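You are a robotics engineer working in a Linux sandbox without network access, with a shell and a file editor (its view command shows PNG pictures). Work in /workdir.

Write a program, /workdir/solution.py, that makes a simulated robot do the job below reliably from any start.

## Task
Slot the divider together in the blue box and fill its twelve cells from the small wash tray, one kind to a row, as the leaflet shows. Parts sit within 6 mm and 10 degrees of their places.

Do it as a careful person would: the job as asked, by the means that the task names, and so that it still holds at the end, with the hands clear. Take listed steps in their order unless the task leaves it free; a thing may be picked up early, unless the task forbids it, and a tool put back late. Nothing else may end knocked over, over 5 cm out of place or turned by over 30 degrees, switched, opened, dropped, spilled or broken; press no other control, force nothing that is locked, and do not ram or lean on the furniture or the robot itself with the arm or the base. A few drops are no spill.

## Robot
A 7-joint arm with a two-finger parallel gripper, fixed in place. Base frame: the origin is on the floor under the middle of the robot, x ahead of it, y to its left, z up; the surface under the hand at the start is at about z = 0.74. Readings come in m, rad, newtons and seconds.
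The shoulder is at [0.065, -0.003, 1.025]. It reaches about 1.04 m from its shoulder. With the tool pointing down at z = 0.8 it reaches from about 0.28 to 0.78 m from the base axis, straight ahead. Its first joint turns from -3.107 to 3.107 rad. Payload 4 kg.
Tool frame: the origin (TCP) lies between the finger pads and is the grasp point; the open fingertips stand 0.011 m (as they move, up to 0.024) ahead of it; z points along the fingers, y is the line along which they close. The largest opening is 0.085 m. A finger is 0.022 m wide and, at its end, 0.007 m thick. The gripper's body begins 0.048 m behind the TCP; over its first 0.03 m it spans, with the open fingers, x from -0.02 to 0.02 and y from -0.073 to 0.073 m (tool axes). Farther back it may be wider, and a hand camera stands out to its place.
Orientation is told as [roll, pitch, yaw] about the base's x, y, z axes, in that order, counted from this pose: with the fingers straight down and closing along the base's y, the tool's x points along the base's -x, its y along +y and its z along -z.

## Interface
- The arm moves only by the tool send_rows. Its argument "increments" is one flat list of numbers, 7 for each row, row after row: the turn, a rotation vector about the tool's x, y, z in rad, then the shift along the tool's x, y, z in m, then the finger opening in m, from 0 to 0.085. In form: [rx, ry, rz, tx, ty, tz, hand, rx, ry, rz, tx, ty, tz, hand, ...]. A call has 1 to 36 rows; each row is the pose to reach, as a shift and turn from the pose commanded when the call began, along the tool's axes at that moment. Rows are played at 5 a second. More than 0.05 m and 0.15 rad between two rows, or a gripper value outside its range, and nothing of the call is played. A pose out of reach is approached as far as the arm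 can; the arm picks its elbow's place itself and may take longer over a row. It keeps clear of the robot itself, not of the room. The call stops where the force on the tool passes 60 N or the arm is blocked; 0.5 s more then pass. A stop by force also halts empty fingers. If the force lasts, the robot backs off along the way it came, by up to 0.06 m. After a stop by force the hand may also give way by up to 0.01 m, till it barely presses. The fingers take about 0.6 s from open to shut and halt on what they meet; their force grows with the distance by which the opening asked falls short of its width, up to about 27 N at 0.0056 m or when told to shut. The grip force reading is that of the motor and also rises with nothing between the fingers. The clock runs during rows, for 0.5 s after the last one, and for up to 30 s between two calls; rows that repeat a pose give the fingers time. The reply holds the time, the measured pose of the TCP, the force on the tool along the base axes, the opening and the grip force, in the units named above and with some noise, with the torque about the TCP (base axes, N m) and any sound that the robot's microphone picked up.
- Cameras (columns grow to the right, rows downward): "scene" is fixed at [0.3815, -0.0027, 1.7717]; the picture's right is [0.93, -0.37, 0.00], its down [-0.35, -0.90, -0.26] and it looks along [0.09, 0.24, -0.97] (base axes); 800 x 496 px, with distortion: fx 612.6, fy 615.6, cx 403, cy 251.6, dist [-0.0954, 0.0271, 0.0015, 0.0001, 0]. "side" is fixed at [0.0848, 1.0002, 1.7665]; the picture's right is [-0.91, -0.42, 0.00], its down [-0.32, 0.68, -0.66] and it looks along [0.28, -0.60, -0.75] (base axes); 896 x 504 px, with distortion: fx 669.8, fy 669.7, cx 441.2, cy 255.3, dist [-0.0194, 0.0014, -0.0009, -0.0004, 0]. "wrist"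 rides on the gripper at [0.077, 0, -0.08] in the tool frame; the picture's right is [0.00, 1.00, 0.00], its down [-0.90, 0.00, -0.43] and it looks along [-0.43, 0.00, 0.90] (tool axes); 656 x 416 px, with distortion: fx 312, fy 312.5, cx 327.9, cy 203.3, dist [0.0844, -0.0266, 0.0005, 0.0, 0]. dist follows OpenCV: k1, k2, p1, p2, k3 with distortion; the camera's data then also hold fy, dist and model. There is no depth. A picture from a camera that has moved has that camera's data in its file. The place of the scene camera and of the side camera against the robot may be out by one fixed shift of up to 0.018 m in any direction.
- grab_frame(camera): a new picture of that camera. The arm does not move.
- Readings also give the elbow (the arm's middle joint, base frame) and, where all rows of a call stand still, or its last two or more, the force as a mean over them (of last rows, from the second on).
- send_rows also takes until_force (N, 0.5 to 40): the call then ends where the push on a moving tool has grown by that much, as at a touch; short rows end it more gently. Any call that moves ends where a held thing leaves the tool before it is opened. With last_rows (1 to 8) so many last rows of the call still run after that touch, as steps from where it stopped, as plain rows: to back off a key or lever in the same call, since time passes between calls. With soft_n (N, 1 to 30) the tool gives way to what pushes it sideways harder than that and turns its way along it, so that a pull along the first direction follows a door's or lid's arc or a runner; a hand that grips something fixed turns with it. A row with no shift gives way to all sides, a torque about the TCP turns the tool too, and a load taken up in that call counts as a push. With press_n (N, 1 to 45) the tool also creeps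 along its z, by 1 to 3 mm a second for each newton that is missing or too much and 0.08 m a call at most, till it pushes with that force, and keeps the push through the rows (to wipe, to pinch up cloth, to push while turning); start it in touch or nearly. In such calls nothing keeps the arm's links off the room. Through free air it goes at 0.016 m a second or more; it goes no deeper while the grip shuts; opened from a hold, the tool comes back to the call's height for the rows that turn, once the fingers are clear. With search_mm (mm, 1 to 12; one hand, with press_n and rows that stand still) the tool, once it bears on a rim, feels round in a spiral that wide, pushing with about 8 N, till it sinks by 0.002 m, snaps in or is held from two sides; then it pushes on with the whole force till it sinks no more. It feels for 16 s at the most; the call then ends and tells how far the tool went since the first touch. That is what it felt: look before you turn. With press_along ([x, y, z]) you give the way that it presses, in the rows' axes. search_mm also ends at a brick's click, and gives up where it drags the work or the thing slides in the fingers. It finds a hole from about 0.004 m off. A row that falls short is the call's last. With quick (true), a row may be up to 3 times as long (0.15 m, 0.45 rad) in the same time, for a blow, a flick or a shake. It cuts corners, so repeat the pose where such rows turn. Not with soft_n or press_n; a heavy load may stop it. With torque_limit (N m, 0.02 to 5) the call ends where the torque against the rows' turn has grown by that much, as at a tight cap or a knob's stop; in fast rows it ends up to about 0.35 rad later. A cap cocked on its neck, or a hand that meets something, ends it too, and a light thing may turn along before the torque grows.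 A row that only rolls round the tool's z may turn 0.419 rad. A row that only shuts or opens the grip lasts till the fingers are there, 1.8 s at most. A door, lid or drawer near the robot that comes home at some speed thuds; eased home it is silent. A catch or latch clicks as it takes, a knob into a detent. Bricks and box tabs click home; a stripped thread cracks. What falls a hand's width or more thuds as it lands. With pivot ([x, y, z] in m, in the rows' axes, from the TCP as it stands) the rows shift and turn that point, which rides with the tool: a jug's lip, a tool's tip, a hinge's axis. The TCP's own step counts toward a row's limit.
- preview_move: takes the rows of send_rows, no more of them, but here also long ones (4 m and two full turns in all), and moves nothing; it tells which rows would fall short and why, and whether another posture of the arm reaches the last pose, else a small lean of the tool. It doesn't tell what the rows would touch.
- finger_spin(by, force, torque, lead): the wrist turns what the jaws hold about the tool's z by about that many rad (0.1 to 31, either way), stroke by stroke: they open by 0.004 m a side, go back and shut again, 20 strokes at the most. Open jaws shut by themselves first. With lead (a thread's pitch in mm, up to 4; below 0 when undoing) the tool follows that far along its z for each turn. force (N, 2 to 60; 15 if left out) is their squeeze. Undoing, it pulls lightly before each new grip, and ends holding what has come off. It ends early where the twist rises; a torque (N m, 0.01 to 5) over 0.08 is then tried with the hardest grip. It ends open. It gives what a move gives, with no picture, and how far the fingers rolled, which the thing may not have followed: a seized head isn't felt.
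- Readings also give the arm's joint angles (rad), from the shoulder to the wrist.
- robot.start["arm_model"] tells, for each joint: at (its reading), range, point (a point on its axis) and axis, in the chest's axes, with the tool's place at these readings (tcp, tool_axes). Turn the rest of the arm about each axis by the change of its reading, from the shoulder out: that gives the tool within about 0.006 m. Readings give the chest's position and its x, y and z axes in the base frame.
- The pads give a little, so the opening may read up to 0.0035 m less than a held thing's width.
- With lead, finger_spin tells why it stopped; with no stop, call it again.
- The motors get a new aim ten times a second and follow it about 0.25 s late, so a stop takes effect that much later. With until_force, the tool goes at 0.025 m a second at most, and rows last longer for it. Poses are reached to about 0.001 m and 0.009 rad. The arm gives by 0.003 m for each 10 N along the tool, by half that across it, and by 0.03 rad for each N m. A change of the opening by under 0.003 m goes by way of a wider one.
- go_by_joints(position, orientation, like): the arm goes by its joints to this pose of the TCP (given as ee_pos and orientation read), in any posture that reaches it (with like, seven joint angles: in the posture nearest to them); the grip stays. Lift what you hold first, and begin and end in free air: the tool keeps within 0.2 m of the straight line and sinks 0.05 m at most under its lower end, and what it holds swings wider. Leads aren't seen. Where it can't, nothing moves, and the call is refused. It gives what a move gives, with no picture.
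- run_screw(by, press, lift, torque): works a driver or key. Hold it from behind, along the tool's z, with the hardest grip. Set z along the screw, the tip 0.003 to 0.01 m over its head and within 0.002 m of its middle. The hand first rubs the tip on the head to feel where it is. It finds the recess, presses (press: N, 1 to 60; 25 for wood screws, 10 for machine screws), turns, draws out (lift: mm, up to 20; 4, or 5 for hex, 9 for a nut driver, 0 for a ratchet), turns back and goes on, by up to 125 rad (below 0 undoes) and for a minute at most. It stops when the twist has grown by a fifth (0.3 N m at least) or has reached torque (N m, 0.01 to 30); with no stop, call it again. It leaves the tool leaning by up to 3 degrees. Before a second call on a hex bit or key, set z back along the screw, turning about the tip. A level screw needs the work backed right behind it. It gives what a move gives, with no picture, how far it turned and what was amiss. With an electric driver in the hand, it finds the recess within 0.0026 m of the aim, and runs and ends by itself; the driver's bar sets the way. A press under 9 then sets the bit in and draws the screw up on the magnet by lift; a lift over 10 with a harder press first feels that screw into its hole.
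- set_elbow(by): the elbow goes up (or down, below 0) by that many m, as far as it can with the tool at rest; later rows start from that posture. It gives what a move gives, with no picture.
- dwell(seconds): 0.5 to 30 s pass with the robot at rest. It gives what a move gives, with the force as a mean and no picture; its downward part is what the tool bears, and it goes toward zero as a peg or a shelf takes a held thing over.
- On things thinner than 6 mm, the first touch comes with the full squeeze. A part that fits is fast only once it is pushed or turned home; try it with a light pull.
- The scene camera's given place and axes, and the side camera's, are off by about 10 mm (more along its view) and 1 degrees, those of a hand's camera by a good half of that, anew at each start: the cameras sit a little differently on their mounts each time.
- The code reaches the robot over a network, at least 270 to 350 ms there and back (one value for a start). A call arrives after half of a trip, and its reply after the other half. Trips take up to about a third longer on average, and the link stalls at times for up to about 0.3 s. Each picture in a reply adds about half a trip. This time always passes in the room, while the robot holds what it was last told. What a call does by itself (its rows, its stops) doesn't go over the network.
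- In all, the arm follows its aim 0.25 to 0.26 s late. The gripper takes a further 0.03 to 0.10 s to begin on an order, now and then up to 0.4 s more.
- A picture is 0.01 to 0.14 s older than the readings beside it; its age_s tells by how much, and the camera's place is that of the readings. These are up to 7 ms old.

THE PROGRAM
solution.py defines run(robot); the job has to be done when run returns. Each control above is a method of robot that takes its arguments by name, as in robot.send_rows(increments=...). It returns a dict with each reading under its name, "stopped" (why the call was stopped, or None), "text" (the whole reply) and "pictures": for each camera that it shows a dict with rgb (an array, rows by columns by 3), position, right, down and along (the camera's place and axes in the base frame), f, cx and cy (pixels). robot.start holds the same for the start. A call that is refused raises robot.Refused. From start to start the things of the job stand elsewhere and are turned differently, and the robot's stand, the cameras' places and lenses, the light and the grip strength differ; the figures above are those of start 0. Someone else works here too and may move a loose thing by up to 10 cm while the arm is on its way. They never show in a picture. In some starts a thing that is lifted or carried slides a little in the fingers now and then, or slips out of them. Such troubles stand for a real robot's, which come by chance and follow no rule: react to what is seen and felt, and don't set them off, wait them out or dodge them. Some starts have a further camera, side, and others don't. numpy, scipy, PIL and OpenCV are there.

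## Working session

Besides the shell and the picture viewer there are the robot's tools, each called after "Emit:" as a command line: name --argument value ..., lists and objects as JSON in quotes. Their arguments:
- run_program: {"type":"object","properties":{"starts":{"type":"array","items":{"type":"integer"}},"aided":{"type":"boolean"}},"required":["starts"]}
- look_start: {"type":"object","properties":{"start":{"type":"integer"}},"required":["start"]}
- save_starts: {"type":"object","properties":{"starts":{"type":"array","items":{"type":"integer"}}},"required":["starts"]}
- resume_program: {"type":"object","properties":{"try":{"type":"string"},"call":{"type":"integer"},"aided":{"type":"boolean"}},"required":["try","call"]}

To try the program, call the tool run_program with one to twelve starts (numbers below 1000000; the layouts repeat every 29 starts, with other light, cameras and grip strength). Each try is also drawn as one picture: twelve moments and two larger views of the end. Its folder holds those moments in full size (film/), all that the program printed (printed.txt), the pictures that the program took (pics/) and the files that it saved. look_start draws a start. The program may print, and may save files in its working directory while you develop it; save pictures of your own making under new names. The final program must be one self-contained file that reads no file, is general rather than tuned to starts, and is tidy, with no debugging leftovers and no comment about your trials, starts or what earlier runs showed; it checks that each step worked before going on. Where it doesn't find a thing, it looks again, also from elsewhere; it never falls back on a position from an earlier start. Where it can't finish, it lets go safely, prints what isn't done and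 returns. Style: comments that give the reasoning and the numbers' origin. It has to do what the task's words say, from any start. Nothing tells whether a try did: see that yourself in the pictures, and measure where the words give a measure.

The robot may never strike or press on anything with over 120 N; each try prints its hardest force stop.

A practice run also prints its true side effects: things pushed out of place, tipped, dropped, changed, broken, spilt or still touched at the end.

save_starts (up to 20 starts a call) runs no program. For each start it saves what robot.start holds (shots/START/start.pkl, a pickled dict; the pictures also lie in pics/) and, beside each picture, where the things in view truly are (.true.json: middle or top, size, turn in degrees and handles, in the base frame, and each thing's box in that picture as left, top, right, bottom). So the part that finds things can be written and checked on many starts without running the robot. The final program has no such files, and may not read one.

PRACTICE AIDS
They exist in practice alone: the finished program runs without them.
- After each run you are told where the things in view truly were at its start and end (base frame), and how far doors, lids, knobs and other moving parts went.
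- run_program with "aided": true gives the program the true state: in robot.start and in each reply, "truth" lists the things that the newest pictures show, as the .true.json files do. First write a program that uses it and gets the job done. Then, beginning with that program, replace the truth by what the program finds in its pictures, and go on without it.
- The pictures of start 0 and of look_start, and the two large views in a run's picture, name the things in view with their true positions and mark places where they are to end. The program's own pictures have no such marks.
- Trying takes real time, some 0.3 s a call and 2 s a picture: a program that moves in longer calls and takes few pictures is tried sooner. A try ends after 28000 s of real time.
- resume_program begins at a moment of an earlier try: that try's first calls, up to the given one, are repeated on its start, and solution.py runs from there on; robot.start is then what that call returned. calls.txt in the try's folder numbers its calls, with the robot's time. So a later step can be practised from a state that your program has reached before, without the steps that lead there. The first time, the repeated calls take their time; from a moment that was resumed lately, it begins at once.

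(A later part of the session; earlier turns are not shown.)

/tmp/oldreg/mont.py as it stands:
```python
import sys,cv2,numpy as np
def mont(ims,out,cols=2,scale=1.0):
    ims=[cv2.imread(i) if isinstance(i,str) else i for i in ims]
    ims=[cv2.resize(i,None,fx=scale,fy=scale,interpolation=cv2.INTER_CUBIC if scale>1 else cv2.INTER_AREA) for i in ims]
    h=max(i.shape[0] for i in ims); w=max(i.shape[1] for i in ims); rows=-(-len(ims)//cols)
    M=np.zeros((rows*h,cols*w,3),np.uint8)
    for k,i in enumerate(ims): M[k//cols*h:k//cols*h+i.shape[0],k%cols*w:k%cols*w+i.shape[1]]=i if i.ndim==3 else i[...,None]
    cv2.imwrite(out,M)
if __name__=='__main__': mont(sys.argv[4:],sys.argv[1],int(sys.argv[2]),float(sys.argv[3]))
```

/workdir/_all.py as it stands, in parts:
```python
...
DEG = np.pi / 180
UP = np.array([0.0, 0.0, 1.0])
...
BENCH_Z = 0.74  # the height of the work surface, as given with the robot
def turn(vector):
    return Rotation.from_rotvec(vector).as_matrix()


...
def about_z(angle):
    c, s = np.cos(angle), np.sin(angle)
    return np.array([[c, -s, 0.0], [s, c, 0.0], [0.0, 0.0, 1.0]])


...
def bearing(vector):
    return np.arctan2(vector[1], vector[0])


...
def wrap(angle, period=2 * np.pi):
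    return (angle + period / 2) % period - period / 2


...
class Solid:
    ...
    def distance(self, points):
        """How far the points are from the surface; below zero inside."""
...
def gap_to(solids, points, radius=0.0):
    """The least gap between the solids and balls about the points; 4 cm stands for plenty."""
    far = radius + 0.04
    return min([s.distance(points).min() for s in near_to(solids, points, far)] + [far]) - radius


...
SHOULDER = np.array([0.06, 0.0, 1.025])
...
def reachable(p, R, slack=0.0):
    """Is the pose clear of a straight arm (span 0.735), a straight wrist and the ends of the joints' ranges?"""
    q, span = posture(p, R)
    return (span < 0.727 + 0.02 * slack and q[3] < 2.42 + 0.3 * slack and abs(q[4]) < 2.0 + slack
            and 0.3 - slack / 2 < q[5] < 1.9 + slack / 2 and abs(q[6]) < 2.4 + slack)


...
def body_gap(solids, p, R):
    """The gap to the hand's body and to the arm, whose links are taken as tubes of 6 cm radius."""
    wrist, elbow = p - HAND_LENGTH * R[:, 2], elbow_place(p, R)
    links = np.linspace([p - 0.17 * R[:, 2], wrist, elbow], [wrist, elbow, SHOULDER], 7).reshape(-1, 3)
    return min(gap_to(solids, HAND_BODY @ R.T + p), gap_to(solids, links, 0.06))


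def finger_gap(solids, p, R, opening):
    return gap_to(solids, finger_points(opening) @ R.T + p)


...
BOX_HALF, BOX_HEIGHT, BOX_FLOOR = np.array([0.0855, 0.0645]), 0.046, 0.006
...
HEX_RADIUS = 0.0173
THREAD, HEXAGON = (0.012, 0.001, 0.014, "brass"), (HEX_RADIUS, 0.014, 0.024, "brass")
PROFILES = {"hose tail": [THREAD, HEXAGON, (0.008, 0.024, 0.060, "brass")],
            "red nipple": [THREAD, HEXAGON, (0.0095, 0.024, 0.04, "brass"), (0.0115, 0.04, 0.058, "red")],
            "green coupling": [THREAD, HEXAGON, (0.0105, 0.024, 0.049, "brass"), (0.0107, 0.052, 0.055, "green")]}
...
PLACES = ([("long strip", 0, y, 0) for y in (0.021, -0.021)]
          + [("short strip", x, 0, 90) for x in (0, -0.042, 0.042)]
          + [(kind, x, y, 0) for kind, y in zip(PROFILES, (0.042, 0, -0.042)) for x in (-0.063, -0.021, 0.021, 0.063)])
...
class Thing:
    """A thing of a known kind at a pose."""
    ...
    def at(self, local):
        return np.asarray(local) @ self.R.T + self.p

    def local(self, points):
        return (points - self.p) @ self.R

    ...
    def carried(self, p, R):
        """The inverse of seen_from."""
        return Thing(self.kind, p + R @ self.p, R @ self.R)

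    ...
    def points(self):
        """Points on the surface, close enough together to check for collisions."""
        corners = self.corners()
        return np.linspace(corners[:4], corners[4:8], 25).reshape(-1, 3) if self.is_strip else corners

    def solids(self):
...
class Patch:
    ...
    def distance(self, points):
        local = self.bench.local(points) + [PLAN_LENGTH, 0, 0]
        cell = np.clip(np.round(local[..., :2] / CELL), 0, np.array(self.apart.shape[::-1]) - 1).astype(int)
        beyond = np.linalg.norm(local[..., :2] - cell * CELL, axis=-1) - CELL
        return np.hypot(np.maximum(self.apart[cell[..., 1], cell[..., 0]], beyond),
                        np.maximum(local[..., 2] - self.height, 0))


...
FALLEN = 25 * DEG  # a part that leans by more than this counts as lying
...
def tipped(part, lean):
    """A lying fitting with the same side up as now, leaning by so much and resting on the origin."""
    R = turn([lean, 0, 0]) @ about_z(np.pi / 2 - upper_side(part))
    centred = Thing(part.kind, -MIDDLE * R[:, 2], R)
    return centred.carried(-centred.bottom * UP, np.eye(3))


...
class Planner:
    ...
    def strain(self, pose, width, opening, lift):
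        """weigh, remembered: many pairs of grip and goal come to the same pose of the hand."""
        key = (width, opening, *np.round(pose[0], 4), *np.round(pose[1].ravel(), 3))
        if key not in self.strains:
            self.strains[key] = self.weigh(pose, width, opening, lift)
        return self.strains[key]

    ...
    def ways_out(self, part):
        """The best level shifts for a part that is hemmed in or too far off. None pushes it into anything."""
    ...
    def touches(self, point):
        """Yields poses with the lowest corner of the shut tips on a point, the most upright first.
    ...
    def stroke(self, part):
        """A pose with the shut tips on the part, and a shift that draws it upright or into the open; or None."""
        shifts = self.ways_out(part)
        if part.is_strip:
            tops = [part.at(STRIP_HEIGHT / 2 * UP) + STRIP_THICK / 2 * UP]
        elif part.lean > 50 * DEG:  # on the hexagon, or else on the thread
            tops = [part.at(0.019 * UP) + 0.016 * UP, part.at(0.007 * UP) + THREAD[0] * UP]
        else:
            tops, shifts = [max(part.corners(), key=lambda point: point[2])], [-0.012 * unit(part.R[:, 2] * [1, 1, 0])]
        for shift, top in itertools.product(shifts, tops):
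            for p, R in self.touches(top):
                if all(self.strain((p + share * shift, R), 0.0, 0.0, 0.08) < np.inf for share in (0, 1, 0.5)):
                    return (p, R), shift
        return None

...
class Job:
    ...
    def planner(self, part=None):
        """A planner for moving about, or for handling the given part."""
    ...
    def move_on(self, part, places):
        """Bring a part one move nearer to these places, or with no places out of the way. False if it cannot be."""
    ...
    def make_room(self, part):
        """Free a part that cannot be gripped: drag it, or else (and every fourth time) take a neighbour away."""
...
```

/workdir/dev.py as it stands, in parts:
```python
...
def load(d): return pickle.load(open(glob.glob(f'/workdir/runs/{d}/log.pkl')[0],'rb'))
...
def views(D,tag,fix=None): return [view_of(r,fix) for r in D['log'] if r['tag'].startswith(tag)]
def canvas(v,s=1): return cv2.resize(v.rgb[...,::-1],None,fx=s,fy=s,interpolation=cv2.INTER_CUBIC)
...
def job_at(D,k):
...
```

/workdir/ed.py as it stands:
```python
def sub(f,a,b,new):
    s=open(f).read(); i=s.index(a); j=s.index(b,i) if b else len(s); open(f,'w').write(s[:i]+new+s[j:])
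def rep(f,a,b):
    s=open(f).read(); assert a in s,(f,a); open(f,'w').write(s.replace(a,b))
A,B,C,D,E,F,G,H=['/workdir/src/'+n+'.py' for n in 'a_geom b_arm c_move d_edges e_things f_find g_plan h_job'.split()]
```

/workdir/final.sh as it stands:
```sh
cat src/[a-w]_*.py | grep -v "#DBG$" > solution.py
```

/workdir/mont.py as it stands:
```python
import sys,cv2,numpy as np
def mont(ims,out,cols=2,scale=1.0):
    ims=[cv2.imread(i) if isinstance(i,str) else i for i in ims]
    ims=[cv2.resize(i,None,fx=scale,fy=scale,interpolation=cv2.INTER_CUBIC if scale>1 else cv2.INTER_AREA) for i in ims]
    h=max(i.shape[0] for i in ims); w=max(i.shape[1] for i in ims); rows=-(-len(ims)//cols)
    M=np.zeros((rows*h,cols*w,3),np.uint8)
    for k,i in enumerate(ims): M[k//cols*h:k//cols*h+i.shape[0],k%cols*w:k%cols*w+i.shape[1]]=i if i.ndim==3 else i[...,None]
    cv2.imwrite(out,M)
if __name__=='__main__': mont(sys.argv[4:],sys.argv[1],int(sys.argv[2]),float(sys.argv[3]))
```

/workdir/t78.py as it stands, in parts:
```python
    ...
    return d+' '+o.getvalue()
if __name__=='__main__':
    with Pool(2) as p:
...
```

Emit:
run_program --starts '[7001,7002,7003,7007,7008,7013]' --aided true

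```text
start 7001: the program ran to its end; ended at 977 s after 484 calls; force stops 0; side effects: dv tail on the floor; picture: runs/050_start7001/film.png
truly, at the start (base frame, m): blue divider box middle [0.566, 0.414, 0.763], turned -40.0 degrees; long divider strip middle [0.369, 0.555, 0.771], turned -68.0 degrees; long divider strip middle [0.334, 0.541, 0.771], turned -68.0 degrees; short divider strip middle [0.298, 0.527, 0.771], turned -68.0 degrees; short divider strip middle [0.263, 0.513, 0.771], turned -68.0 degrees; short divider strip middle [0.228, 0.498, 0.771], turned -68.0 degrees; brass hose tail middle [0.438, 0.355, 0.77], turned 124.0 degrees; brass hose tail middle [0.758, 0.07, 0.77], turned -153.0 degrees; brass hose tail middle [0.607, 0.071, 0.77], turned -53.0 degrees; brass hose tail middle [0.573, 0.113, 0.77], turned 40.0 degrees; red capped nipple middle [0.784, 0.347, 0.769], turned 35.0 degrees; red capped nipple middle [0.832, 0.131, 0.769], turned -37.0 degrees; red capped nipple middle [0.528, 0.295, 0.769], turned -148.0 degrees; red capped nipple middle [0.869, 0.192, 0.769], turned -124.0 degrees; green collared coupling middle [0.697, 0.154, 0.774], turned -176.0 degrees; green collared coupling middle [0.697, 0.307, 0.774], turned 160.0 degrees
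truly, at the end (base frame, m): blue divider box middle [0.567, 0.414, 0.763], turned -40.0 degrees; long divider strip middle [0.58, 0.429, 0.765], turned 140.0 degrees; long divider strip middle [0.553, 0.397, 0.765], turned 140.0 degrees; short divider strip middle [0.599, 0.386, 0.765], turned -130.0 degrees; short divider strip middle [0.567, 0.413, 0.765], turned -130.0 degrees; short divider strip middle [0.535, 0.44, 0.765], turned -130.0 degrees; brass hose tail middle [0.577, 0.459, 0.776], turned 139.0 degrees; brass hose tail middle [0.546, 0.486, 0.776], turned 19.0 degrees; brass hose tail middle [0.609, 0.432, 0.776], turned 20.0 degrees; brass hose tail middle [-0.106, -0.585, 0.013], turned 46.0 degrees; red capped nipple middle [0.784, 0.347, 0.769], turned 35.0 degrees; red capped nipple middle [0.832, 0.131, 0.769], turned -37.0 degrees; red capped nipple middle [0.528, 0.295, 0.769], turned -148.0 degrees; red capped nipple middle [0.869, 0.192, 0.769], turned -124.0 degrees; green collared coupling middle [0.697, 0.154, 0.774], turned -176.0 degrees; green collared coupling middle [0.697, 0.307, 0.774], turned 160.0 degrees

start 7002: the program ran to its end; ended at 1793 s after 813 calls; force stops 0; side effects: none; picture: runs/050_start7002/film.png
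truly, at the start (base frame, m): blue divider box middle [0.594, 0.431, 0.763], turned -46.0 degrees; long divider strip middle [0.408, 0.582, 0.771], turned -58.0 degrees; long divider strip middle [0.375, 0.562, 0.771], turned -58.0 degrees; short divider strip middle [0.343, 0.542, 0.771], turned -58.0 degrees; short divider strip middle [0.311, 0.522, 0.771], turned -58.0 degrees; short divider strip middle [0.279, 0.502, 0.771], turned -58.0 degrees; brass hose tail middle [0.542, 0.323, 0.77], turned 132.0 degrees; brass hose tail middle [0.507, 0.361, 0.77], turned -38.0 degrees; brass hose tail middle [0.694, 0.153, 0.776], turned 169.0 degrees; brass hose tail middle [0.426, 0.364, 0.77], turned -82.0 degrees; red capped nipple middle [0.798, 0.121, 0.769], turned -34.0 degrees; red capped nipple middle [0.906, 0.343, 0.769], turned 1.0 degrees; red capped nipple middle [0.529, 0.252, 0.769], turned -10.0 degrees; red capped nipple middle [0.735, 0.068, 0.769], turned 79.0 degrees; green collared coupling middle [0.482, 0.291, 0.768], turned -12.0 degrees; green collared coupling middle [0.637, 0.098, 0.768], turned -91.0 degrees
truly, at the end (base frame, m): blue divider box middle [0.594, 0.431, 0.763], turned -46.0 degrees; long divider strip middle [0.61, 0.445, 0.765], turned 134.0 degrees; long divider strip middle [0.579, 0.416, 0.765], turned 134.0 degrees; short divider strip middle [0.623, 0.401, 0.765], turned -136.0 degrees; short divider strip middle [0.594, 0.431, 0.765], turned -136.0 degrees; short divider strip middle [0.565, 0.461, 0.765], turned -136.0 degrees; brass hose tail middle [0.608, 0.475, 0.776], turned 135.0 degrees; brass hose tail middle [0.58, 0.505, 0.776], turned -105.0 degrees; brass hose tail middle [0.668, 0.414, 0.776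], turned -166.0 degrees; brass hose tail middle [0.638, 0.445, 0.776], turned -102.0 degrees; red capped nipple middle [0.61, 0.414, 0.775], turned -45.0 degrees; red capped nipple middle [0.815, 0.379, 0.754], turned -140.0 degrees; red capped nipple middle [0.58, 0.446, 0.775], turned 15.0 degrees; red capped nipple middle [0.637, 0.385, 0.775], turned -106.0 degrees; green collared coupling middle [0.481, 0.29, 0.768], turned -12.0 degrees; green collared coupling middle [0.637, 0.098, 0.768], turned -91.0 degrees

start 7003: the program ran to its end; ended at 1144 s after 581 calls; force stops 0; side effects: none; picture: runs/050_start7003/film.png
truly, at the start (base frame, m): blue divider box middle [0.548, 0.353, 0.763], turned -41.0 degrees; long divider strip middle [0.369, 0.509, 0.771], turned -47.0 degrees; long divider strip middle [0.341, 0.483, 0.771], turned -47.0 degrees; short divider strip middle [0.313, 0.457, 0.771], turned -47.0 degrees; short divider strip middle [0.285, 0.432, 0.771], turned -47.0 degrees; short divider strip middle [0.257, 0.406, 0.771], turned -47.0 degrees; brass hose tail middle [0.407, 0.293, 0.77], turned -93.0 degrees; brass hose tail middle [0.525, 0.155, 0.77], turned 94.0 degrees; brass hose tail middle [0.908, 0.137, 0.77], turned 23.0 degrees; brass hose tail middle [0.437, 0.178, 0.77], turned 113.0 degrees; red capped nipple middle [0.734, -0.007, 0.769], turned 90.0 degrees; red capped nipple middle [0.508, 0.233, 0.769], turned 95.0 degrees; red capped nipple middle [0.659, 0.198, 0.775], turned 146.0 degrees; red capped nipple middle [0.469, 0.12, 0.769], turned 40.0 degrees; green collared coupling middle [0.598, 0.233, 0.768], turned -42.0 degrees; green collared coupling middle [0.553, 0.047, 0.768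], turned -100.0 degrees
truly, at the end (base frame, m): blue divider box middle [0.546, 0.352, 0.763], turned -42.0 degrees; long divider strip middle [0.56, 0.367, 0.765], turned 139.0 degrees; long divider strip middle [0.532, 0.336, 0.765], turned 138.0 degrees; short divider strip middle [0.577, 0.324, 0.765], turned -131.0 degrees; short divider strip middle [0.545, 0.352, 0.765], turned -132.0 degrees; short divider strip middle [0.514, 0.38, 0.765], turned -132.0 degrees; brass hose tail middle [0.558, 0.397, 0.776], turned -102.0 degrees; brass hose tail middle [0.589, 0.369, 0.776], turned 74.0 degrees; brass hose tail middle [0.526, 0.425, 0.776], turned 19.0 degrees; brass hose tail middle [0.62, 0.342, 0.776], turned 137.0 degrees; red capped nipple middle [0.5, 0.392, 0.775], turned 79.0 degrees; red capped nipple middle [0.561, 0.338, 0.775], turned 78.0 degrees; red capped nipple middle [0.592, 0.31, 0.775], turned 141.0 degrees; red capped nipple middle [0.528, 0.366, 0.775], turned 79.0 degrees; green collared coupling middle [0.471, 0.362, 0.774], turned 18.0 degrees; green collared coupling middle [0.503, 0.335, 0.774], turned -42.0 degrees

start 7007: the program ran to its end; ended at 491 s after 217 calls; force stops 0; side effects: none; picture: runs/050_start7007/film.png
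truly, at the start (base frame, m): blue divider box middle [0.53, 0.274, 0.763], turned -147.0 degrees; long divider strip middle [0.364, 0.481, 0.771], turned -48.0 degrees; long divider strip middle [0.336, 0.456, 0.771], turned -48.0 degrees; short divider strip middle [0.308, 0.43, 0.771], turned -48.0 degrees; short divider strip middle [0.28, 0.405, 0.771], turned -48.0 degrees; short divider strip middle [0.252, 0.379, 0.771], turned -48.0 degrees; brass hose tail middle [0.754, -0.009, 0.77], turned -162.0 degrees; brass hose tail middle [0.351, 0.265, 0.77], turned 87.0 degrees; brass hose tail middle [0.7, 0.086, 0.776], turned 141.0 degrees; brass hose tail middle [0.342, 0.178, 0.77], turned -165.0 degrees; red capped nipple middle [0.405, 0.144, 0.769], turned -38.0 degrees; red capped nipple middle [0.7, 0.163, 0.775], turned 150.0 degrees; red capped nipple middle [0.77, 0.072, 0.769], turned 13.0 degrees; red capped nipple middle [0.465, 0.102, 0.769], turned 52.0 degrees; green collared coupling middle [0.895, 0.173, 0.768], turned 125.0 degrees; green collared coupling middle [0.8, 0.213, 0.768], turned -101.0 degrees
truly, at the end (base frame, m): blue divider box middle [0.53, 0.274, 0.763], turned -147.0 degrees; long divider strip middle [0.365, 0.481, 0.771], turned -48.0 degrees; long divider strip middle [0.349, 0.468, 0.767], turned -48.0 degrees; short divider strip middle [0.321, 0.442, 0.767], turned -48.0 degrees; short divider strip middle [0.28, 0.405, 0.771], turned -48.0 degrees; short divider strip middle [0.252, 0.379, 0.771], turned -48.0 degrees; brass hose tail middle [0.754, -0.009, 0.77], turned -162.0 degrees; brass hose tail middle [0.351, 0.265, 0.77], turned 87.0 degrees; brass hose tail middle [0.7, 0.086, 0.776], turned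 141.0 degrees; brass hose tail middle [0.342, 0.178, 0.77], turned -165.0 degrees; red capped nipple middle [0.405, 0.144, 0.769], turned -38.0 degrees; red capped nipple middle [0.7, 0.163, 0.775], turned 150.0 degrees; red capped nipple middle [0.77, 0.072, 0.769], turned 13.0 degrees; red capped nipple middle [0.465, 0.102, 0.769], turned 52.0 degrees; green collared coupling middle [0.895, 0.173, 0.768], turned 125.0 degrees; green collared coupling middle [0.8, 0.213, 0.768], turned -101.0 degrees

start 7008: the program ran to its end; ended at 754 s after 316 calls; force stops 0; side effects: none; picture: runs/050_start7008/film.png
truly, at the start (base frame, m): blue divider box middle [0.598, 0.396, 0.763], turned -43.0 degrees; long divider strip middle [0.439, 0.608, 0.771], turned -35.0 degrees; long divider strip middle [0.417, 0.577, 0.771], turned -35.0 degrees; short divider strip middle [0.395, 0.546, 0.771], turned -35.0 degrees; short divider strip middle [0.374, 0.515, 0.771], turned -35.0 degrees; short divider strip middle [0.352, 0.483, 0.771], turned -35.0 degrees; brass hose tail middle [0.507, 0.186, 0.77], turned -59.0 degrees; brass hose tail middle [0.656, 0.195, 0.776], turned 157.0 degrees; brass hose tail middle [0.576, 0.219, 0.77], turned 131.0 degrees; brass hose tail middle [0.506, 0.27, 0.77], turned 62.0 degrees; red capped nipple middle [0.649, 0.024, 0.769], turned -1.0 degrees; red capped nipple middle [0.91, 0.327, 0.769], turned 65.0 degrees; red capped nipple middle [0.722, 0.343, 0.769], turned -169.0 degrees; red capped nipple middle [0.863, 0.103, 0.769], turned 92.0 degrees; green collared coupling middle [0.732, 0.012, 0.768], turned -55.0 degrees; green collared coupling middle [0.733, 0.272, 0.774], turned 160.0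 degrees
truly, at the end (base frame, m): blue divider box middle [0.598, 0.396, 0.763], turned -43.0 degrees; long divider strip middle [0.426, 0.65, 0.758], turned -35.0 degrees; long divider strip middle [0.584, 0.381, 0.765], turned 137.0 degrees; short divider strip middle [0.395, 0.545, 0.771], turned -35.0 degrees; short divider strip middle [0.373, 0.514, 0.771], turned -35.0 degrees; short divider strip middle [0.351, 0.483, 0.771], turned -35.0 degrees; brass hose tail middle [0.507, 0.186, 0.77], turned -59.0 degrees; brass hose tail middle [0.656, 0.195, 0.776], turned 157.0 degrees; brass hose tail middle [0.576, 0.219, 0.77], turned 131.0 degrees; brass hose tail middle [0.506, 0.27, 0.77], turned 62.0 degrees; red capped nipple middle [0.649, 0.024, 0.769], turned -1.0 degrees; red capped nipple middle [0.91, 0.327, 0.769], turned 65.0 degrees; red capped nipple middle [0.722, 0.343, 0.769], turned -169.0 degrees; red capped nipple middle [0.863, 0.103, 0.769], turned 92.0 degrees; green collared coupling middle [0.732, 0.012, 0.768], turned -55.0 degrees; green collared coupling middle [0.733, 0.272, 0.774], turned 160.0 degrees

start 7013: the program ran to its end; ended at 1078 s after 470 calls; force stops 0; side effects: none; picture: runs/050_start7013/film.png
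truly, at the start (base frame, m): blue divider box middle [0.526, 0.374, 0.763], turned -39.0 degrees; long divider strip middle [0.392, 0.554, 0.771], turned -36.0 degrees; long divider strip middle [0.37, 0.523, 0.771], turned -36.0 degrees; short divider strip middle [0.348, 0.492, 0.771], turned -36.0 degrees; short divider strip middle [0.325, 0.461, 0.771], turned -36.0 degrees; short divider strip middle [0.303, 0.431, 0.771], turned -36.0 degrees; brass hose tail middle [0.612, -0.007, 0.77], turned 135.0 degrees; brass hose tail middle [0.436, 0.218, 0.77], turned -25.0 degrees; brass hose tail middle [0.874, 0.174, 0.77], turned 9.0 degrees; brass hose tail middle [0.384, 0.335, 0.77], turned 116.0 degrees; red capped nipple middle [0.544, 0.051, 0.769], turned 46.0 degrees; red capped nipple middle [0.503, 0.239, 0.769], turned -52.0 degrees; red capped nipple middle [0.659, 0.198, 0.775], turned 146.0 degrees; red capped nipple middle [0.823, 0.331, 0.769], turned 22.0 degrees; green collared coupling middle [0.502, 0.099, 0.768], turned -57.0 degrees; green collared coupling middle [0.697, 0.236, 0.774], turned 160.0 degrees
truly, at the end (base frame, m): blue divider box middle [0.525, 0.375, 0.763], turned -39.0 degrees; long divider strip middle [0.513, 0.358, 0.765], turned 141.0 degrees; long divider strip middle [0.507, 0.357, 0.786], turned 43.0 degrees; short divider strip middle [0.348, 0.492, 0.771], turned -36.0 degrees; short divider strip middle [0.325, 0.462, 0.771], turned -36.0 degrees; short divider strip middle [0.303, 0.431, 0.771], turned -36.0 degrees; brass hose tail middle [0.612, -0.007, 0.77], turned 135.0 degrees; brass hose tail middle [0.436, 0.218, 0.77], turned -25.0 degrees; brass hose tail middle [0.874, 0.174, 0.77], turned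 9.0 degrees; brass hose tail middle [0.384, 0.335, 0.77], turned 116.0 degrees; red capped nipple middle [0.544, 0.051, 0.769], turned 46.0 degrees; red capped nipple middle [0.503, 0.239, 0.769], turned -52.0 degrees; red capped nipple middle [0.659, 0.198, 0.775], turned 146.0 degrees; red capped nipple middle [0.823, 0.331, 0.769], turned 22.0 degrees; green collared coupling middle [0.502, 0.099, 0.768], turned -57.0 degrees; green collared coupling middle [0.697, 0.236, 0.774], turned 160.0 degrees
```

```bash
cd /workdir && sh final.sh; for d in $(ls -dt runs/*_start70* | head -6); do echo "## $d"; grep "DROP\|TROUBLE\|DRAG\|RESULT\|FINAL\|CRASH" $d/out.txt | grep -v slipped | cut -c1-70 | tr '\n' ';' | sed 's/  */ /g'; echo; done
```

```text
## runs/050_start7002
DROP hose tail box;DROP hose tail lift;DROP hose tail way;DROP red nipple lift;DROP red nipple box;DROP red nipple way;TROUBLE no red nipple can be taken;TROUBLE no red nipple can be taken;TROUBLE no red nipple can be taken;TROUBLE no red nipple can be taken;TROUBLE no red nipple can be taken;RESULT 12;
## runs/050_start7003
DROP long strip lift;DROP hose tail lift;DROP green coupling lift;FINAL 15 worst mm/yaw/tilt [2.39 4. 0. ];RESULT 17;
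## runs/050_start7013
DROP long strip lift;TROUBLE the fingers met something beside a long strip;TROUBLE the fingers met something beside a long strip; DRAG [ -0. -25. 0.]; DRAG [-11.64 43.47 0. ];TROUBLE no long strip can be taken; DRAG [ 12.5 -21.65 0. ]; DRAG [-21.65 -12.5 0. ];TROUBLE no long strip can be taken; DRAG [45. -0.01 0. ]; DRAG [ 22.49 -38.97 0. ];TROUBLE no long strip can be taken; DRAG [-31.82 31.82 0. ]; DRAG [22.51 38.97 0. ];TROUBLE no long strip can be taken;RESULT 1;
## runs/050_start7001
DROP short strip box;DROP hose tail lift;TROUBLE a hose tail is missing;TROUBLE a hose tail is missing;TROUBLE a hose tail is missing;TROUBLE a hose tail is missing;TROUBLE a hose tail is missing;TROUBLE a hose tail is missing;RESULT 8;
## runs/050_start7008
DROP long strip lift; DRAG [-45. 0.02 0. ];TROUBLE no long strip can be taken; DRAG [-22.49 38.98 0. ]; DRAG [-11.63 43.47 0. ];TROUBLE a long strip is not where it was; DRAG [-11.63 43.47 0. ];TROUBLE a long strip is not where it was; DRAG [-22.49 38.98 0. ];TROUBLE a long strip is not where it was;TROUBLE no long strip can be taken;RESULT 1;
## runs/050_start7007
DROP long strip lift;TROUBLE a long strip is not where it was;TROUBLE a long strip is missing;TROUBLE a long strip is not where it was;RESULT 0;
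```

```bash
cd /workdir && for d in runs/0[2-4]*; do if ! grep -q "def drop" $d/solution.py 2>/dev/null; then grep -h "slipped" $d/printed.txt 2>/dev/null | sed "s|^|$d |; s/ slipped.*//"; fi; done | awk '{k=$3" "$4; c[k]++; l[k]=l[k]" "substr($1,6)} END{for(k in c) print k,c[k],l[k]}'; grep -v "   pic\|   play\|   box\|seated" runs/050_start7007/out.txt | cut -c1-190 | head -50
```

```text
green coupling 10  030_start1004 030_start1016 031_start2007 032_start2008 037_start2011 037_start2011 040_start5805 040_start5808 048_start5812 048_start5815
hose tail 11  023_start25 023_start25 026_start20 030_start1016 031_start2004 031_start2008 031_start2008 037_start2016 039_start2023 048_start5813 048_start5818
short strip 2  026_start20 026_start27
red nipple 14  023_start21 023_start22 026_start13 030_start1016 037_start2016 038_start2022 038_start2022 039_start2027 039_start2027 039_start2027 040_start5808 040_start5808 048_start5818 048_start5819
box [529.51 273.67 740.  ] -147.279 fix [-1.24 -0.08 -8.55  3.1   3.47 -1.2 ] [0.98 0.98 0.97]
      try fit_standing long strip [-0.03  0.78  0.75] 0.0 [ 0.58 -0.46]
SURVEY done 0 parts {'green coupling': 4, 'red nipple': 4, 'hose tail': 4, 'long strip': 2, 'short strip': 3} []
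== long strip [0.34 0.46 0.75] 0
   plan pitch 0 0.023 via None
   above [-1.28  0.23  0.  ] -0.054 0.855 0.907 T[ 0.4 -0.4  0. ] 0.1 tilt 0
DROP long strip lift
TROUBLE a long strip slipped from the fingers
box [529.21 273.35 740.  ] -147.263 fix [-1.24 -0.08 -8.55  3.1   3.47 -1.2 ] [0.98 0.98 0.98]
      try fit_standing long strip [0.36 0.48 0.75] 0.0 [0.54 1.13]
      try fit_fallen long strip [0.36 0.48 0.77] 89.819 [0.58 1.27]
      try fit_fallen long strip [0.35 0.47 0.76] 43.112 [0.44 0.89]
SURVEY done 0 parts {'green coupling': 4, 'red nipple': 4, 'hose tail': 4, 'short strip': 3, 'long strip': 2} [('long strip', 90), ('long strip', 43)]
== long strip [0.35 0.47 0.76] 43
   inspect [0.36 0.48 0.79] 155.24 0.568 0.801 T[-5.2 -4.9  2. ] 0.0 tilt 0
== long strip [0.36 0.48 0.77] 90
   inspect [0.34 0.45 0.77] 89.572 0.755 1.098 T[0.1 0.2 0.8] 0.2 tilt 90
== long strip [0.34 0.45 0.77] 90
   inspect [0.34 0.45 0.77] 89.718 0.752 1.107 T[0.2 0.3 0.8] 0.2 tilt 90
== short strip [0.31 0.43 0.75] 0
   plan pitch 0 0.023 via (array([-0.52,  0.28,  0.  ]), 0)
   above [ 0.51 -0.29  0.  ] -0.182 0.803 0.885 T[0.2 0.3 0. ] 0.1 tilt 0
TROUBLE a short strip slipped from the fingers
box [529.47 273.47 740.  ] -147.286 fix [-1.24 -0.08 -8.55  3.1   3.47 -1.2 ] [0.98 0.98 0.98]
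      try fit_standing long strip [0.36 0.48 0.75] 0.0 [0.55 1.13]
      try fit_fallen long strip [0.34 0.46 0.76] 47.452 [0.5  1.21]
      try fit_fallen short strip [0.31 0.43 0.77] 89.441 [0.57 0.93]
      try fit_fallen long strip [0.33 0.45 0.76] 93.325 [0.16 0.91]
      try fit_fallen long strip [0.35 0.47 0.76] 101.493 [0.14 0.79]
      try fit_fallen long strip [0.33 0.44 0.76] 78.558 [0.16 0.77]
      try fit_fallen long strip [0.36 0.48 0.77] 90.046 [0.29 1.12]
SURVEY done 0 parts {'red nipple': 4, 'green coupling': 4, 'hose tail': 4, 'short strip': 3, 'long strip': 1} [('long strip', 47), ('short strip', 89)]
== long strip [0.34 0.46 0.76] 47
   inspect [0.37 0.48 0.79] 132.972 0.297 1.191 T[ 5.9  4.4 10.8] -0.3 tilt 90
TROUBLE a long strip is not where it was
box [529.33 273.3  740.  ] -147.279 fix [-1.24 -0.08 -8.55  3.1   3.47 -1.2 ] [0.98 0.98 0.98]
      try fit_standing long strip [0.36 0.48 0.75] 0.0 [0.54 1.13]
      try fit_fallen long strip [0.34 0.46 0.77] 84.427 [0.38 1.29]
      try fit_fallen long strip [0.34 0.46 0.77] 84.531 [0.34 1.29]
      try fit_fallen long strip [0.34 0.46 0.77] 87.549 [0.37 1.28]
      try fit_fallen long strip [0.37 0.48 0.77] 92.995 [0.37 1.27]
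      try fit_fallen long strip [0.34 0.46 0.76] 58.49 [0.4  1.26]
      try fit_fallen short strip [0.36 0.45 0.76] 45.934 [0.45 1.28]
SURVEY done 0 parts {'green coupling': 4, 'red nipple': 4, 'hose tail': 4, 'short strip': 3} [('short strip', 46)]
TROUBLE a long strip is missing
box [529.46 273.36 740.  ] -147.292 fix [-1.24 -0.08 -8.55  3.1   3.47 -1.2 ] [0.98 0.99 0.98]
      try fit_standing long strip [0.36 0.48 0.75] 0.0 [0.53 1.17]
      try fit_fallen long strip [0.35 0.46 0.76] 46.31 [0.48 1.23]
      try fit_fallen short strip [0.31 0.43 0.77] 90.663 [0.57 0.94]
      try fit_fallen long strip [0.33 0.46 0.74] 90.184 [0.19 0.78]
```

```bash
cd /workdir && grep -v "   pic\|   play\|   box\|seated\|^box\|try fit_st" runs/050_start7013/out.txt | cut -c1-150 | sed -n 5,42p; cat > /tmp/q.py <<'E'
from dev import *
ims=[]
for d,ks in (('050_start7013',(1,7,-2)),('050_start7008',(1,7,-2)),('050_start7002',(-2,)),('050_start7007',(4,-2))):
    D=load(d); V=views(D,'inspect')
    for k in ks:
        im=canvas(V[k],1); cv2.putText(im,f'{d} {k}',(3,18),0,.6,(0,0,255),2); ims.append(im[:340,60:600])
cv2.imwrite('v/a.png',np.vstack([np.hstack(ims[i:i+3]) for i in range(0,9,3)]))
E
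./py /tmp/q.py
```

```text
DROP long strip lift
TROUBLE a long strip slipped from the fingers
      try fit_fallen long strip [0.39 0.55 0.77] 88.737 [0.59 1.37]
      try fit_fallen long strip [0.39 0.54 0.75] 17.653 [0.42 1.06]
SURVEY done 0 parts {'red nipple': 4, 'hose tail': 4, 'green coupling': 4, 'short strip': 3, 'long strip': 2} [('long strip', 89), ('long strip', 18)]
== long strip [0.39 0.54 0.75] 18
   inspect [0.39 0.55 0.75] 0.0 0.677 1.062 T[-0.2 -0.3  0.2] -0.2 tilt 0
   plan pitch 0 0.023 via None
   above [0.   0.16 0.  ] -0.221 0.638 1.187 T[-0.1 -0.2  0.2] -0.4 tilt 0
   hold [ 0.63 -0.03 -0.  ] 0.992 T[-0.9  0.8  0.5] 0.6 tilt 0 T[-0.3  0.4  0.5] 0.6 tilt 0
   lean [-0.64 -0.81 35.69] [ 0.18 -0.4  -0.45] [-0.02 -0.   -0.02]
== long strip [0.39 0.55 0.77] 89
   inspect [0.37 0.52 0.77] 89.553 0.948 1.256 T[-0.5  0.4  0.5] 0.5 tilt 90
   plan pitch 0 0.058 via (array([-0.49,  0.24,  0.05]), 90)
== long strip [0.52 0.38 0.79] 90
   inspect [0.52 0.38 0.79] 90.268 0.932 1.206 T[-0.4 -0.3  0.5] 0.2 tilt 90
   plan pitch 0 0.053 via None
TROUBLE the fingers met something beside a long strip
      try fit_fallen long strip [0.49 0.4  0.79] 90.527 [0.92 1.17]
SURVEY done 1 parts {'hose tail': 4, 'red nipple': 4, 'green coupling': 4, 'short strip': 3, 'long strip': 1} [('long strip', 91)]
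== long strip [0.49 0.4  0.79] 91
   inspect [0.52 0.38 0.79] 90.758 0.936 1.205 T[-0.4 -0.3  0.7] 0.2 tilt 90
   plan pitch 0 0.042 via None
TROUBLE the fingers met something beside a long strip
      try fit_fallen long strip [0.49 0.4  0.79] 89.619 [0.96 1.16]
SURVEY done 1 parts {'red nipple': 4, 'green coupling': 4, 'hose tail': 4, 'short strip': 3, 'long strip': 1} [('long strip', 90)]
== long strip [0.49 0.4  0.79] 90
   inspect [0.52 0.38 0.79] 90.568 0.945 1.204 T[-0.6 -0.3  0.7] 0.2 tilt 90
   DRAG [ -0. -25.   0.]
== long strip [0.5  0.36 0.79] 91
   inspect [0.48 0.39 0.79] 89.661 0.72 1.147 T[-4.5 -5.7  0.4] 0.1 tilt 90
   DRAG [-11.64  43.47   0.  ]
== long strip [0.5  0.43 0.79] 90
   inspect [0.51 0.38 0.79] 90.195 0.955 1.217 T[-0.3  0.4  0.6] 0.2 tilt 90
TROUBLE no long strip can be taken
      try fit_fallen long strip [0.51 0.38 0.79] 89.696 [0.95 1.16]
SURVEY done 1 parts {'green coupling': 4, 'red nipple': 4, 'hose tail': 4, 'short strip': 3, 'long strip': 1} [('long strip', 90)]
== long strip [0.51 0.38 0.79] 90
```

View /workdir/v/a.png

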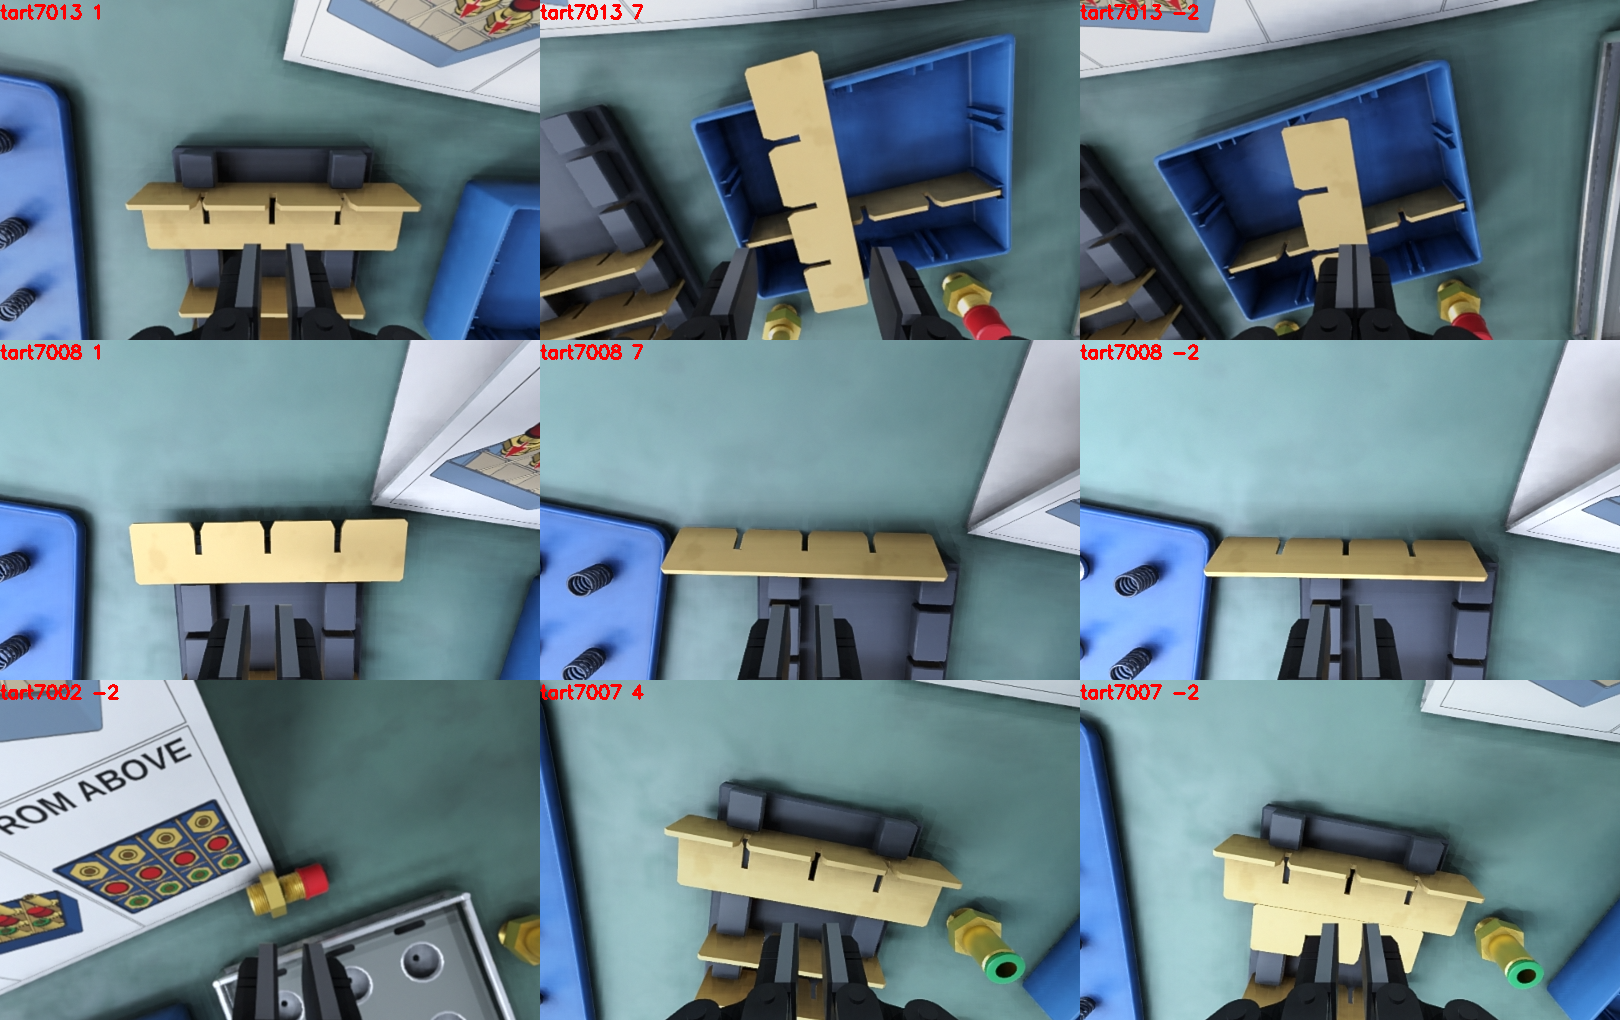

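```bash
cd /workdir && cat > t90.py <<'E'
from dev import *
D=load('050_start7002'); k=max(i for i,r in enumerate(D['log']) if r['tag']=='inspect'); j=job_at(D,k); j.bumps=[]; j.effort=0; j.random=np.random.default_rng(0)
part=[p for p in j.parts if p.lean>1][0]; b=j.boards[0]; pl=j.planner(part)
print(j.bench.local(part.middle),part.lean/DEG,[(round(1e3*gap_to([s],part.points()),1)) for s in pl.solids if gap_to([s],part.points())<.03])
shifts=pl.ways_out(part); print(np.array(shifts)@j.bench.R*1e3 if shifts else None)
top=part.at(.019*UP)+.016*UP
ok=[(p,R) for p,R in pl.touches(top) if pl.strain((p,R),0.,0.,.08)<np.inf]; print(len(ok))
print(sorted([(round(1e3*finger_gap(pl.solids,p,R,0.),1),round(1e3*body_gap(pl.everything,p,R))) for p,R in pl.touches(top) if reachable(p,R)])[-5:])
E
./py t90.py; grep -B7 "fingers met" runs/050_start7013/out.txt | cut -c1-200
```

```text
[-0.24  0.35  0.01] 96.56677443483711 [np.float64(-1.2), np.float64(-19.2), np.float64(4.0)]
[[ 45.    -0.01   0.  ]
 [ 43.46 -11.65   0.  ]
 [ 25.    -0.     0.  ]
 [ 24.15  -6.47   0.  ]
 [ 38.97 -22.51   0.  ]
 [ 21.65 -12.5    0.  ]]
0
[(np.float64(-1.4), 0), (np.float64(-1.4), 13), (np.float64(-1.4), 13), (np.float64(-1.4), 14), (np.float64(-1.4), 14)]
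   inspect [0.52 0.38 0.79] 90.268 0.932 1.206 T[-0.4 -0.3  0.5] 0.2 tilt 90
   plan pitch 0 0.053 via None
   play 18  t 315.4 err [ 0.65 -0.34 -0.78] [-3.8  -2.21  3.21] z 0.825 F [-0.2 -1.2  0.5] w 0.053 
   play 2  t 318.4 err [ 0.65 -0.44 -0.58] [-3.8  -2.22  5.21] z 0.825 F [ 0.7  0.6 -0.5] w 0.053 
   play 9 {'until_force': 4.0} t 321.2 err [-3.06  1.78  4.53] [-2.55 -0.66  5.21] z 0.798 F [ 0.  -0.2  1.2] w 0.053 stopped in row 9: the force on the tool changed by
   play 2 {'until_force': 4.0} t 322.7 err [-3.36  1.78  4.33] [-0.67  1.69  2.2 ] z 0.798 F [-0.7 -0.6  0.8] w 0.053 stopped in row 2: the force on the tool changed by
   play 7 {'until_force': 12} t 325.0 err [-0.55 -0.24  0.02] [ 0.26 -0.35  2.2 ] z 0.825 F [ 0.5 -1.   1. ] w 0.053 
TROUBLE the fingers met something beside a long strip
--
   inspect [0.52 0.38 0.79] 90.758 0.936 1.205 T[-0.4 -0.3  0.7] 0.2 tilt 90
   plan pitch 0 0.042 via None
   play 18  t 422.6 err [-0.44  0.28 -0.83] [ 0.29 -3.51 -2.71] z 0.825 F [ 0.  -0.6 -1. ] w 0.042 
   play 2  t 425.8 err [-0.04 -0.52 -0.83] [-0.01 -0.7  -1.71] z 0.825 F [ 0.3  0.  -0.4] w 0.042 
   play 8 {'until_force': 4.0} t 428.6 err [0.04 1.37 4.16] [ 1.55 -1.96 -1.71] z 0.798 F [-0.5  0.2  0.6] w 0.042 stopped in row 8: the force on the tool changed by
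   play 1 {'until_force': 4.0} t 429.9 err [-0.36  1.67  4.06] [ 1.55 -1.96 -1.71] z 0.798 F [-0.6 -0.6 -0.5] w 0.042 stopped in row 1: the force on the tool changed by
   play 8 {'until_force': 12} t 432.4 err [-1.64  0.08 -0.03] [ 1.55 -1.95  0.29] z 0.825 F [ 0.9  0.8 -0.7] w 0.042 
TROUBLE the fingers met something beside a long strip
```

```bash
cd /workdir && cat > /tmp/e.py <<'E'
from ed import *
rep(G,'''        elif part.lean > 50 * DEG:  # on the hexagon, or else on the thread
            tops = [part.at(0.019 * UP) + 0.016 * UP, part.at(0.007 * UP) + THREAD[0] * UP]
''','''        elif part.lean > 50 * DEG:  # on its thickest piece that has room, which is mostly the hexagon
            tops = [part.at((low + high) / 2 * UP) + radius * UP
                    for radius, low, high, _ in sorted(PROFILES[part.kind], reverse=True)]
''')
E
./py /tmp/e.py; cat >> t90.py <<'E'
s=pl.stroke(part); print(s and (part.local(s[0][0]+s[0][1][:,2]*.024),s[1]@j.bench.R))
E
./py t90.py | tail -1; grep -A6 "DROP red nipple way" runs/050_start7002/out.txt | cut -c1-100;  grep -A60 "DROP red nipple way" runs/050_start7002/out.txt | grep "pic" | tr '\n' ' '
```

```text
(array([0.  , 0.02, 0.05]), array([ 0.04, -0.  ,  0.  ]))
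DROP red nipple way
   play 3  t 1333.7 err [-0.83 -0.07 -0.6 ] [ 1.51  0.42 -0.73] z 0.918 F [ 0.3 -0.2 -1.2] w 0.027 
   play 4  t 1335.6 err [-0.83 -0.07 -0.6 ] [ 1.51  0.42 -0.73] z 0.918 F [-0.1  0.6  0.3] w 0.0 
TROUBLE a red nipple slipped from the fingers
   play 4  t 1337.2 err [-0.83 -0.07 -0.6 ] [ 1.51  0.42 -0.73] z 0.918 F [ 0.7 -0.5 -0.4] w 0.0 
   play 4  t 1339.1 err [-0.83 -0.07 -0.5 ] [ 1.51  0.42 -0.73] z 0.918 F [ 0.3  0.1 -0.1] w 0.01 
   play 11  t 1342.2 err [ 1.25  1.26 -0.36] [-0.12 -0.39 -0.92] z 1.054 F [0.6 0.7 0.6] w 0.01 
   pic 155 survey    pic 156 survey    pic 157 survey    pic 158 survey    pic 159 survey    pic 160 survey    pic 161 survey    pic 162 survey    pic 163 survey    pic 164 survey    pic 165 done    pic 166 done    pic 167 done    pic 168 inspect    pic 169 inspect    pic 170 inspect    pic 171 survey    pic 172 survey 
```

```bash
cd /workdir && cat > t91.py <<'E'
from t78 import *
say=lambda *a:None
import dev; dev.say=say
def sim(d):
    D=load(d); k=[i for i,r in enumerate(D['log']) if r['parts']][0]; j=job_at(D,k); del D,j.V
    allp=[p for p in j.parts if not p.is_strip]; out=[]
    for n in range(int(sys.argv[1]),int(sys.argv[2])):
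        r=np.random.default_rng(n+int(d[-4:])*1000); j.bumps=[]; j.effort=0; j.random=r; j.held=None
        order=sorted(allp,key=lambda p:(list(PROFILES).index(p.kind),np.linalg.norm(p.p-SHOULDER))); m=r.integers(12)
        j.done=set(PLACES[:5+m]); src=order[m]; j.parts=[Thing(p.kind,p.p,p.R) for p in order[m+1:]]
        radius,_,length,_=PROFILES[src.kind][-1]; lean=np.arctan2(length-HEXAGON[2],radius-HEX_RADIUS*np.cos(30*DEG))
        pl=j.planner()
        while True:
            c=src.p+(j.box.p-src.p)*r.choice([0,r.random()])+r.normal(0,.04,3); c[2]=BENCH_Z
            inside=j.clutter.bulk.distance(c[None])[0]<=0
            part=tipped(Thing(src.kind,np.zeros(3),turn([lean,0,0])),lean).carried(c+inside*.012*UP,about_z(r.uniform(0,6.3)))
            if gap_to(pl.solids[1:]+[j.clutter.rims],part.points())>0 and j.bench.local(c)[1]>.01 and (abs(j.box.local(c)[:2])>BOX_HALF).any(): break
        j.parts.append(part); log=[]; st={}
        s=f'{d} {n} {part.kind} {j.bench.local(part.middle)[:2]} {"tray" if inside else ""} r {np.linalg.norm((part.middle-SHOULDER)[:2]):.2f} dir {wrap(bearing(part.R[:,2])-j.bench.yaw)/DEG:.0f}: '
        def pick(p,h,o): j.parts.remove(p); st['p']=p; st['h']=h
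        def set_down(g):
            j.parts.append(g); log.append(('own' if st['p'].lean>FALLEN else 'other')+('-stand' if g.lean<FALLEN else '-bed'))
            if g.lean<FALLEN: g.R=about_z(g.yaw); g.p[2]=BENCH_Z
        def put_in(places): log.append('in'); return places[0]
        def drag(p,pose,sh): p.p=p.p+sh; log.append(str((sh@j.bench.R*1e3)[:2].round().astype(int)))
        j.pick,j.set_down,j.put_in,j.confirm,j.drag,j.inspect=pick,set_down,put_in,j.done.add,drag,lambda p:None
        ok=False
        try:
            for j.effort in range(1,10):
                if j.move_on(part if part in j.parts else [p for p in j.parts if p.lean>FALLEN][0],[PLACES[5+m]]) or j.make_room([p for p in j.parts if p.lean>FALLEN][0]): pass
                elif j.effort%4<3: break
                if not any(p.lean>FALLEN for p in j.parts): ok=True; break
        except Trouble as e: log.append(str(e))
        out.append(ok)
        if not ok or len(log)>3: print(s+' '.join(log)+(' OK' if ok else ' STUCK'),flush=True)
    return out
if __name__=='__main__':
    with Pool(2) as p: R=sum(p.map(sim,[d[5:] for d in sorted(glob.glob('runs/050_*'))],1),[])
    print(sum(R),len(R))
E
(time ./py t91.py 0 30) 2>&1 | tee v/t91.txt
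```

```text
050_start7002 11 red nipple [-0.14  0.45]  r 0.97 dir 108:  STUCK
050_start7002 27 red nipple [-0.18  0.41]  r 0.92 dir 153: [ 12 -43] [  0 -25] [-22 -12] [22 12] [-22 -12] [22 12] [-22 -12] STUCK
050_start7003 20 green coupling [-0.34  0.24]  r 0.62 dir 48: [ 6 24] [ 0 25] own-bed own-stand OK
050_start7003 27 hose tail [-0.32  0.25]  r 0.65 dir 156: other-stand STUCK
050_start7007 18 green coupling [-0.18  0.42]  r 0.81 dir 22: [13 22] [  0 -25] other-stand [18 18] [-18  18] [  0 -25] [18 18] [-18 -18] STUCK
050_start7008 11 red nipple [-0.33  0.25]  r 0.68 dir 59: [ 0 45] [  0 -45] other-stand [ 0 45] [  0 -45] [ 0 45] other-stand [  0 -45] [ 0 45] STUCK
Still running in the background as job /tmp/bash_jobs.1000/cef6dce007f3 (pid 17098).
```

```bash
cd /workdir && tail -n +7 v/t91.txt
```

```text
050_start7013 9 red nipple [-0.25  0.4 ]  r 0.81 dir 63: [32 32] [  0 -25] own-bed own-stand OK
175 180

real	11m41.826s
user	20m46.843s
sys	0m0.746s
```

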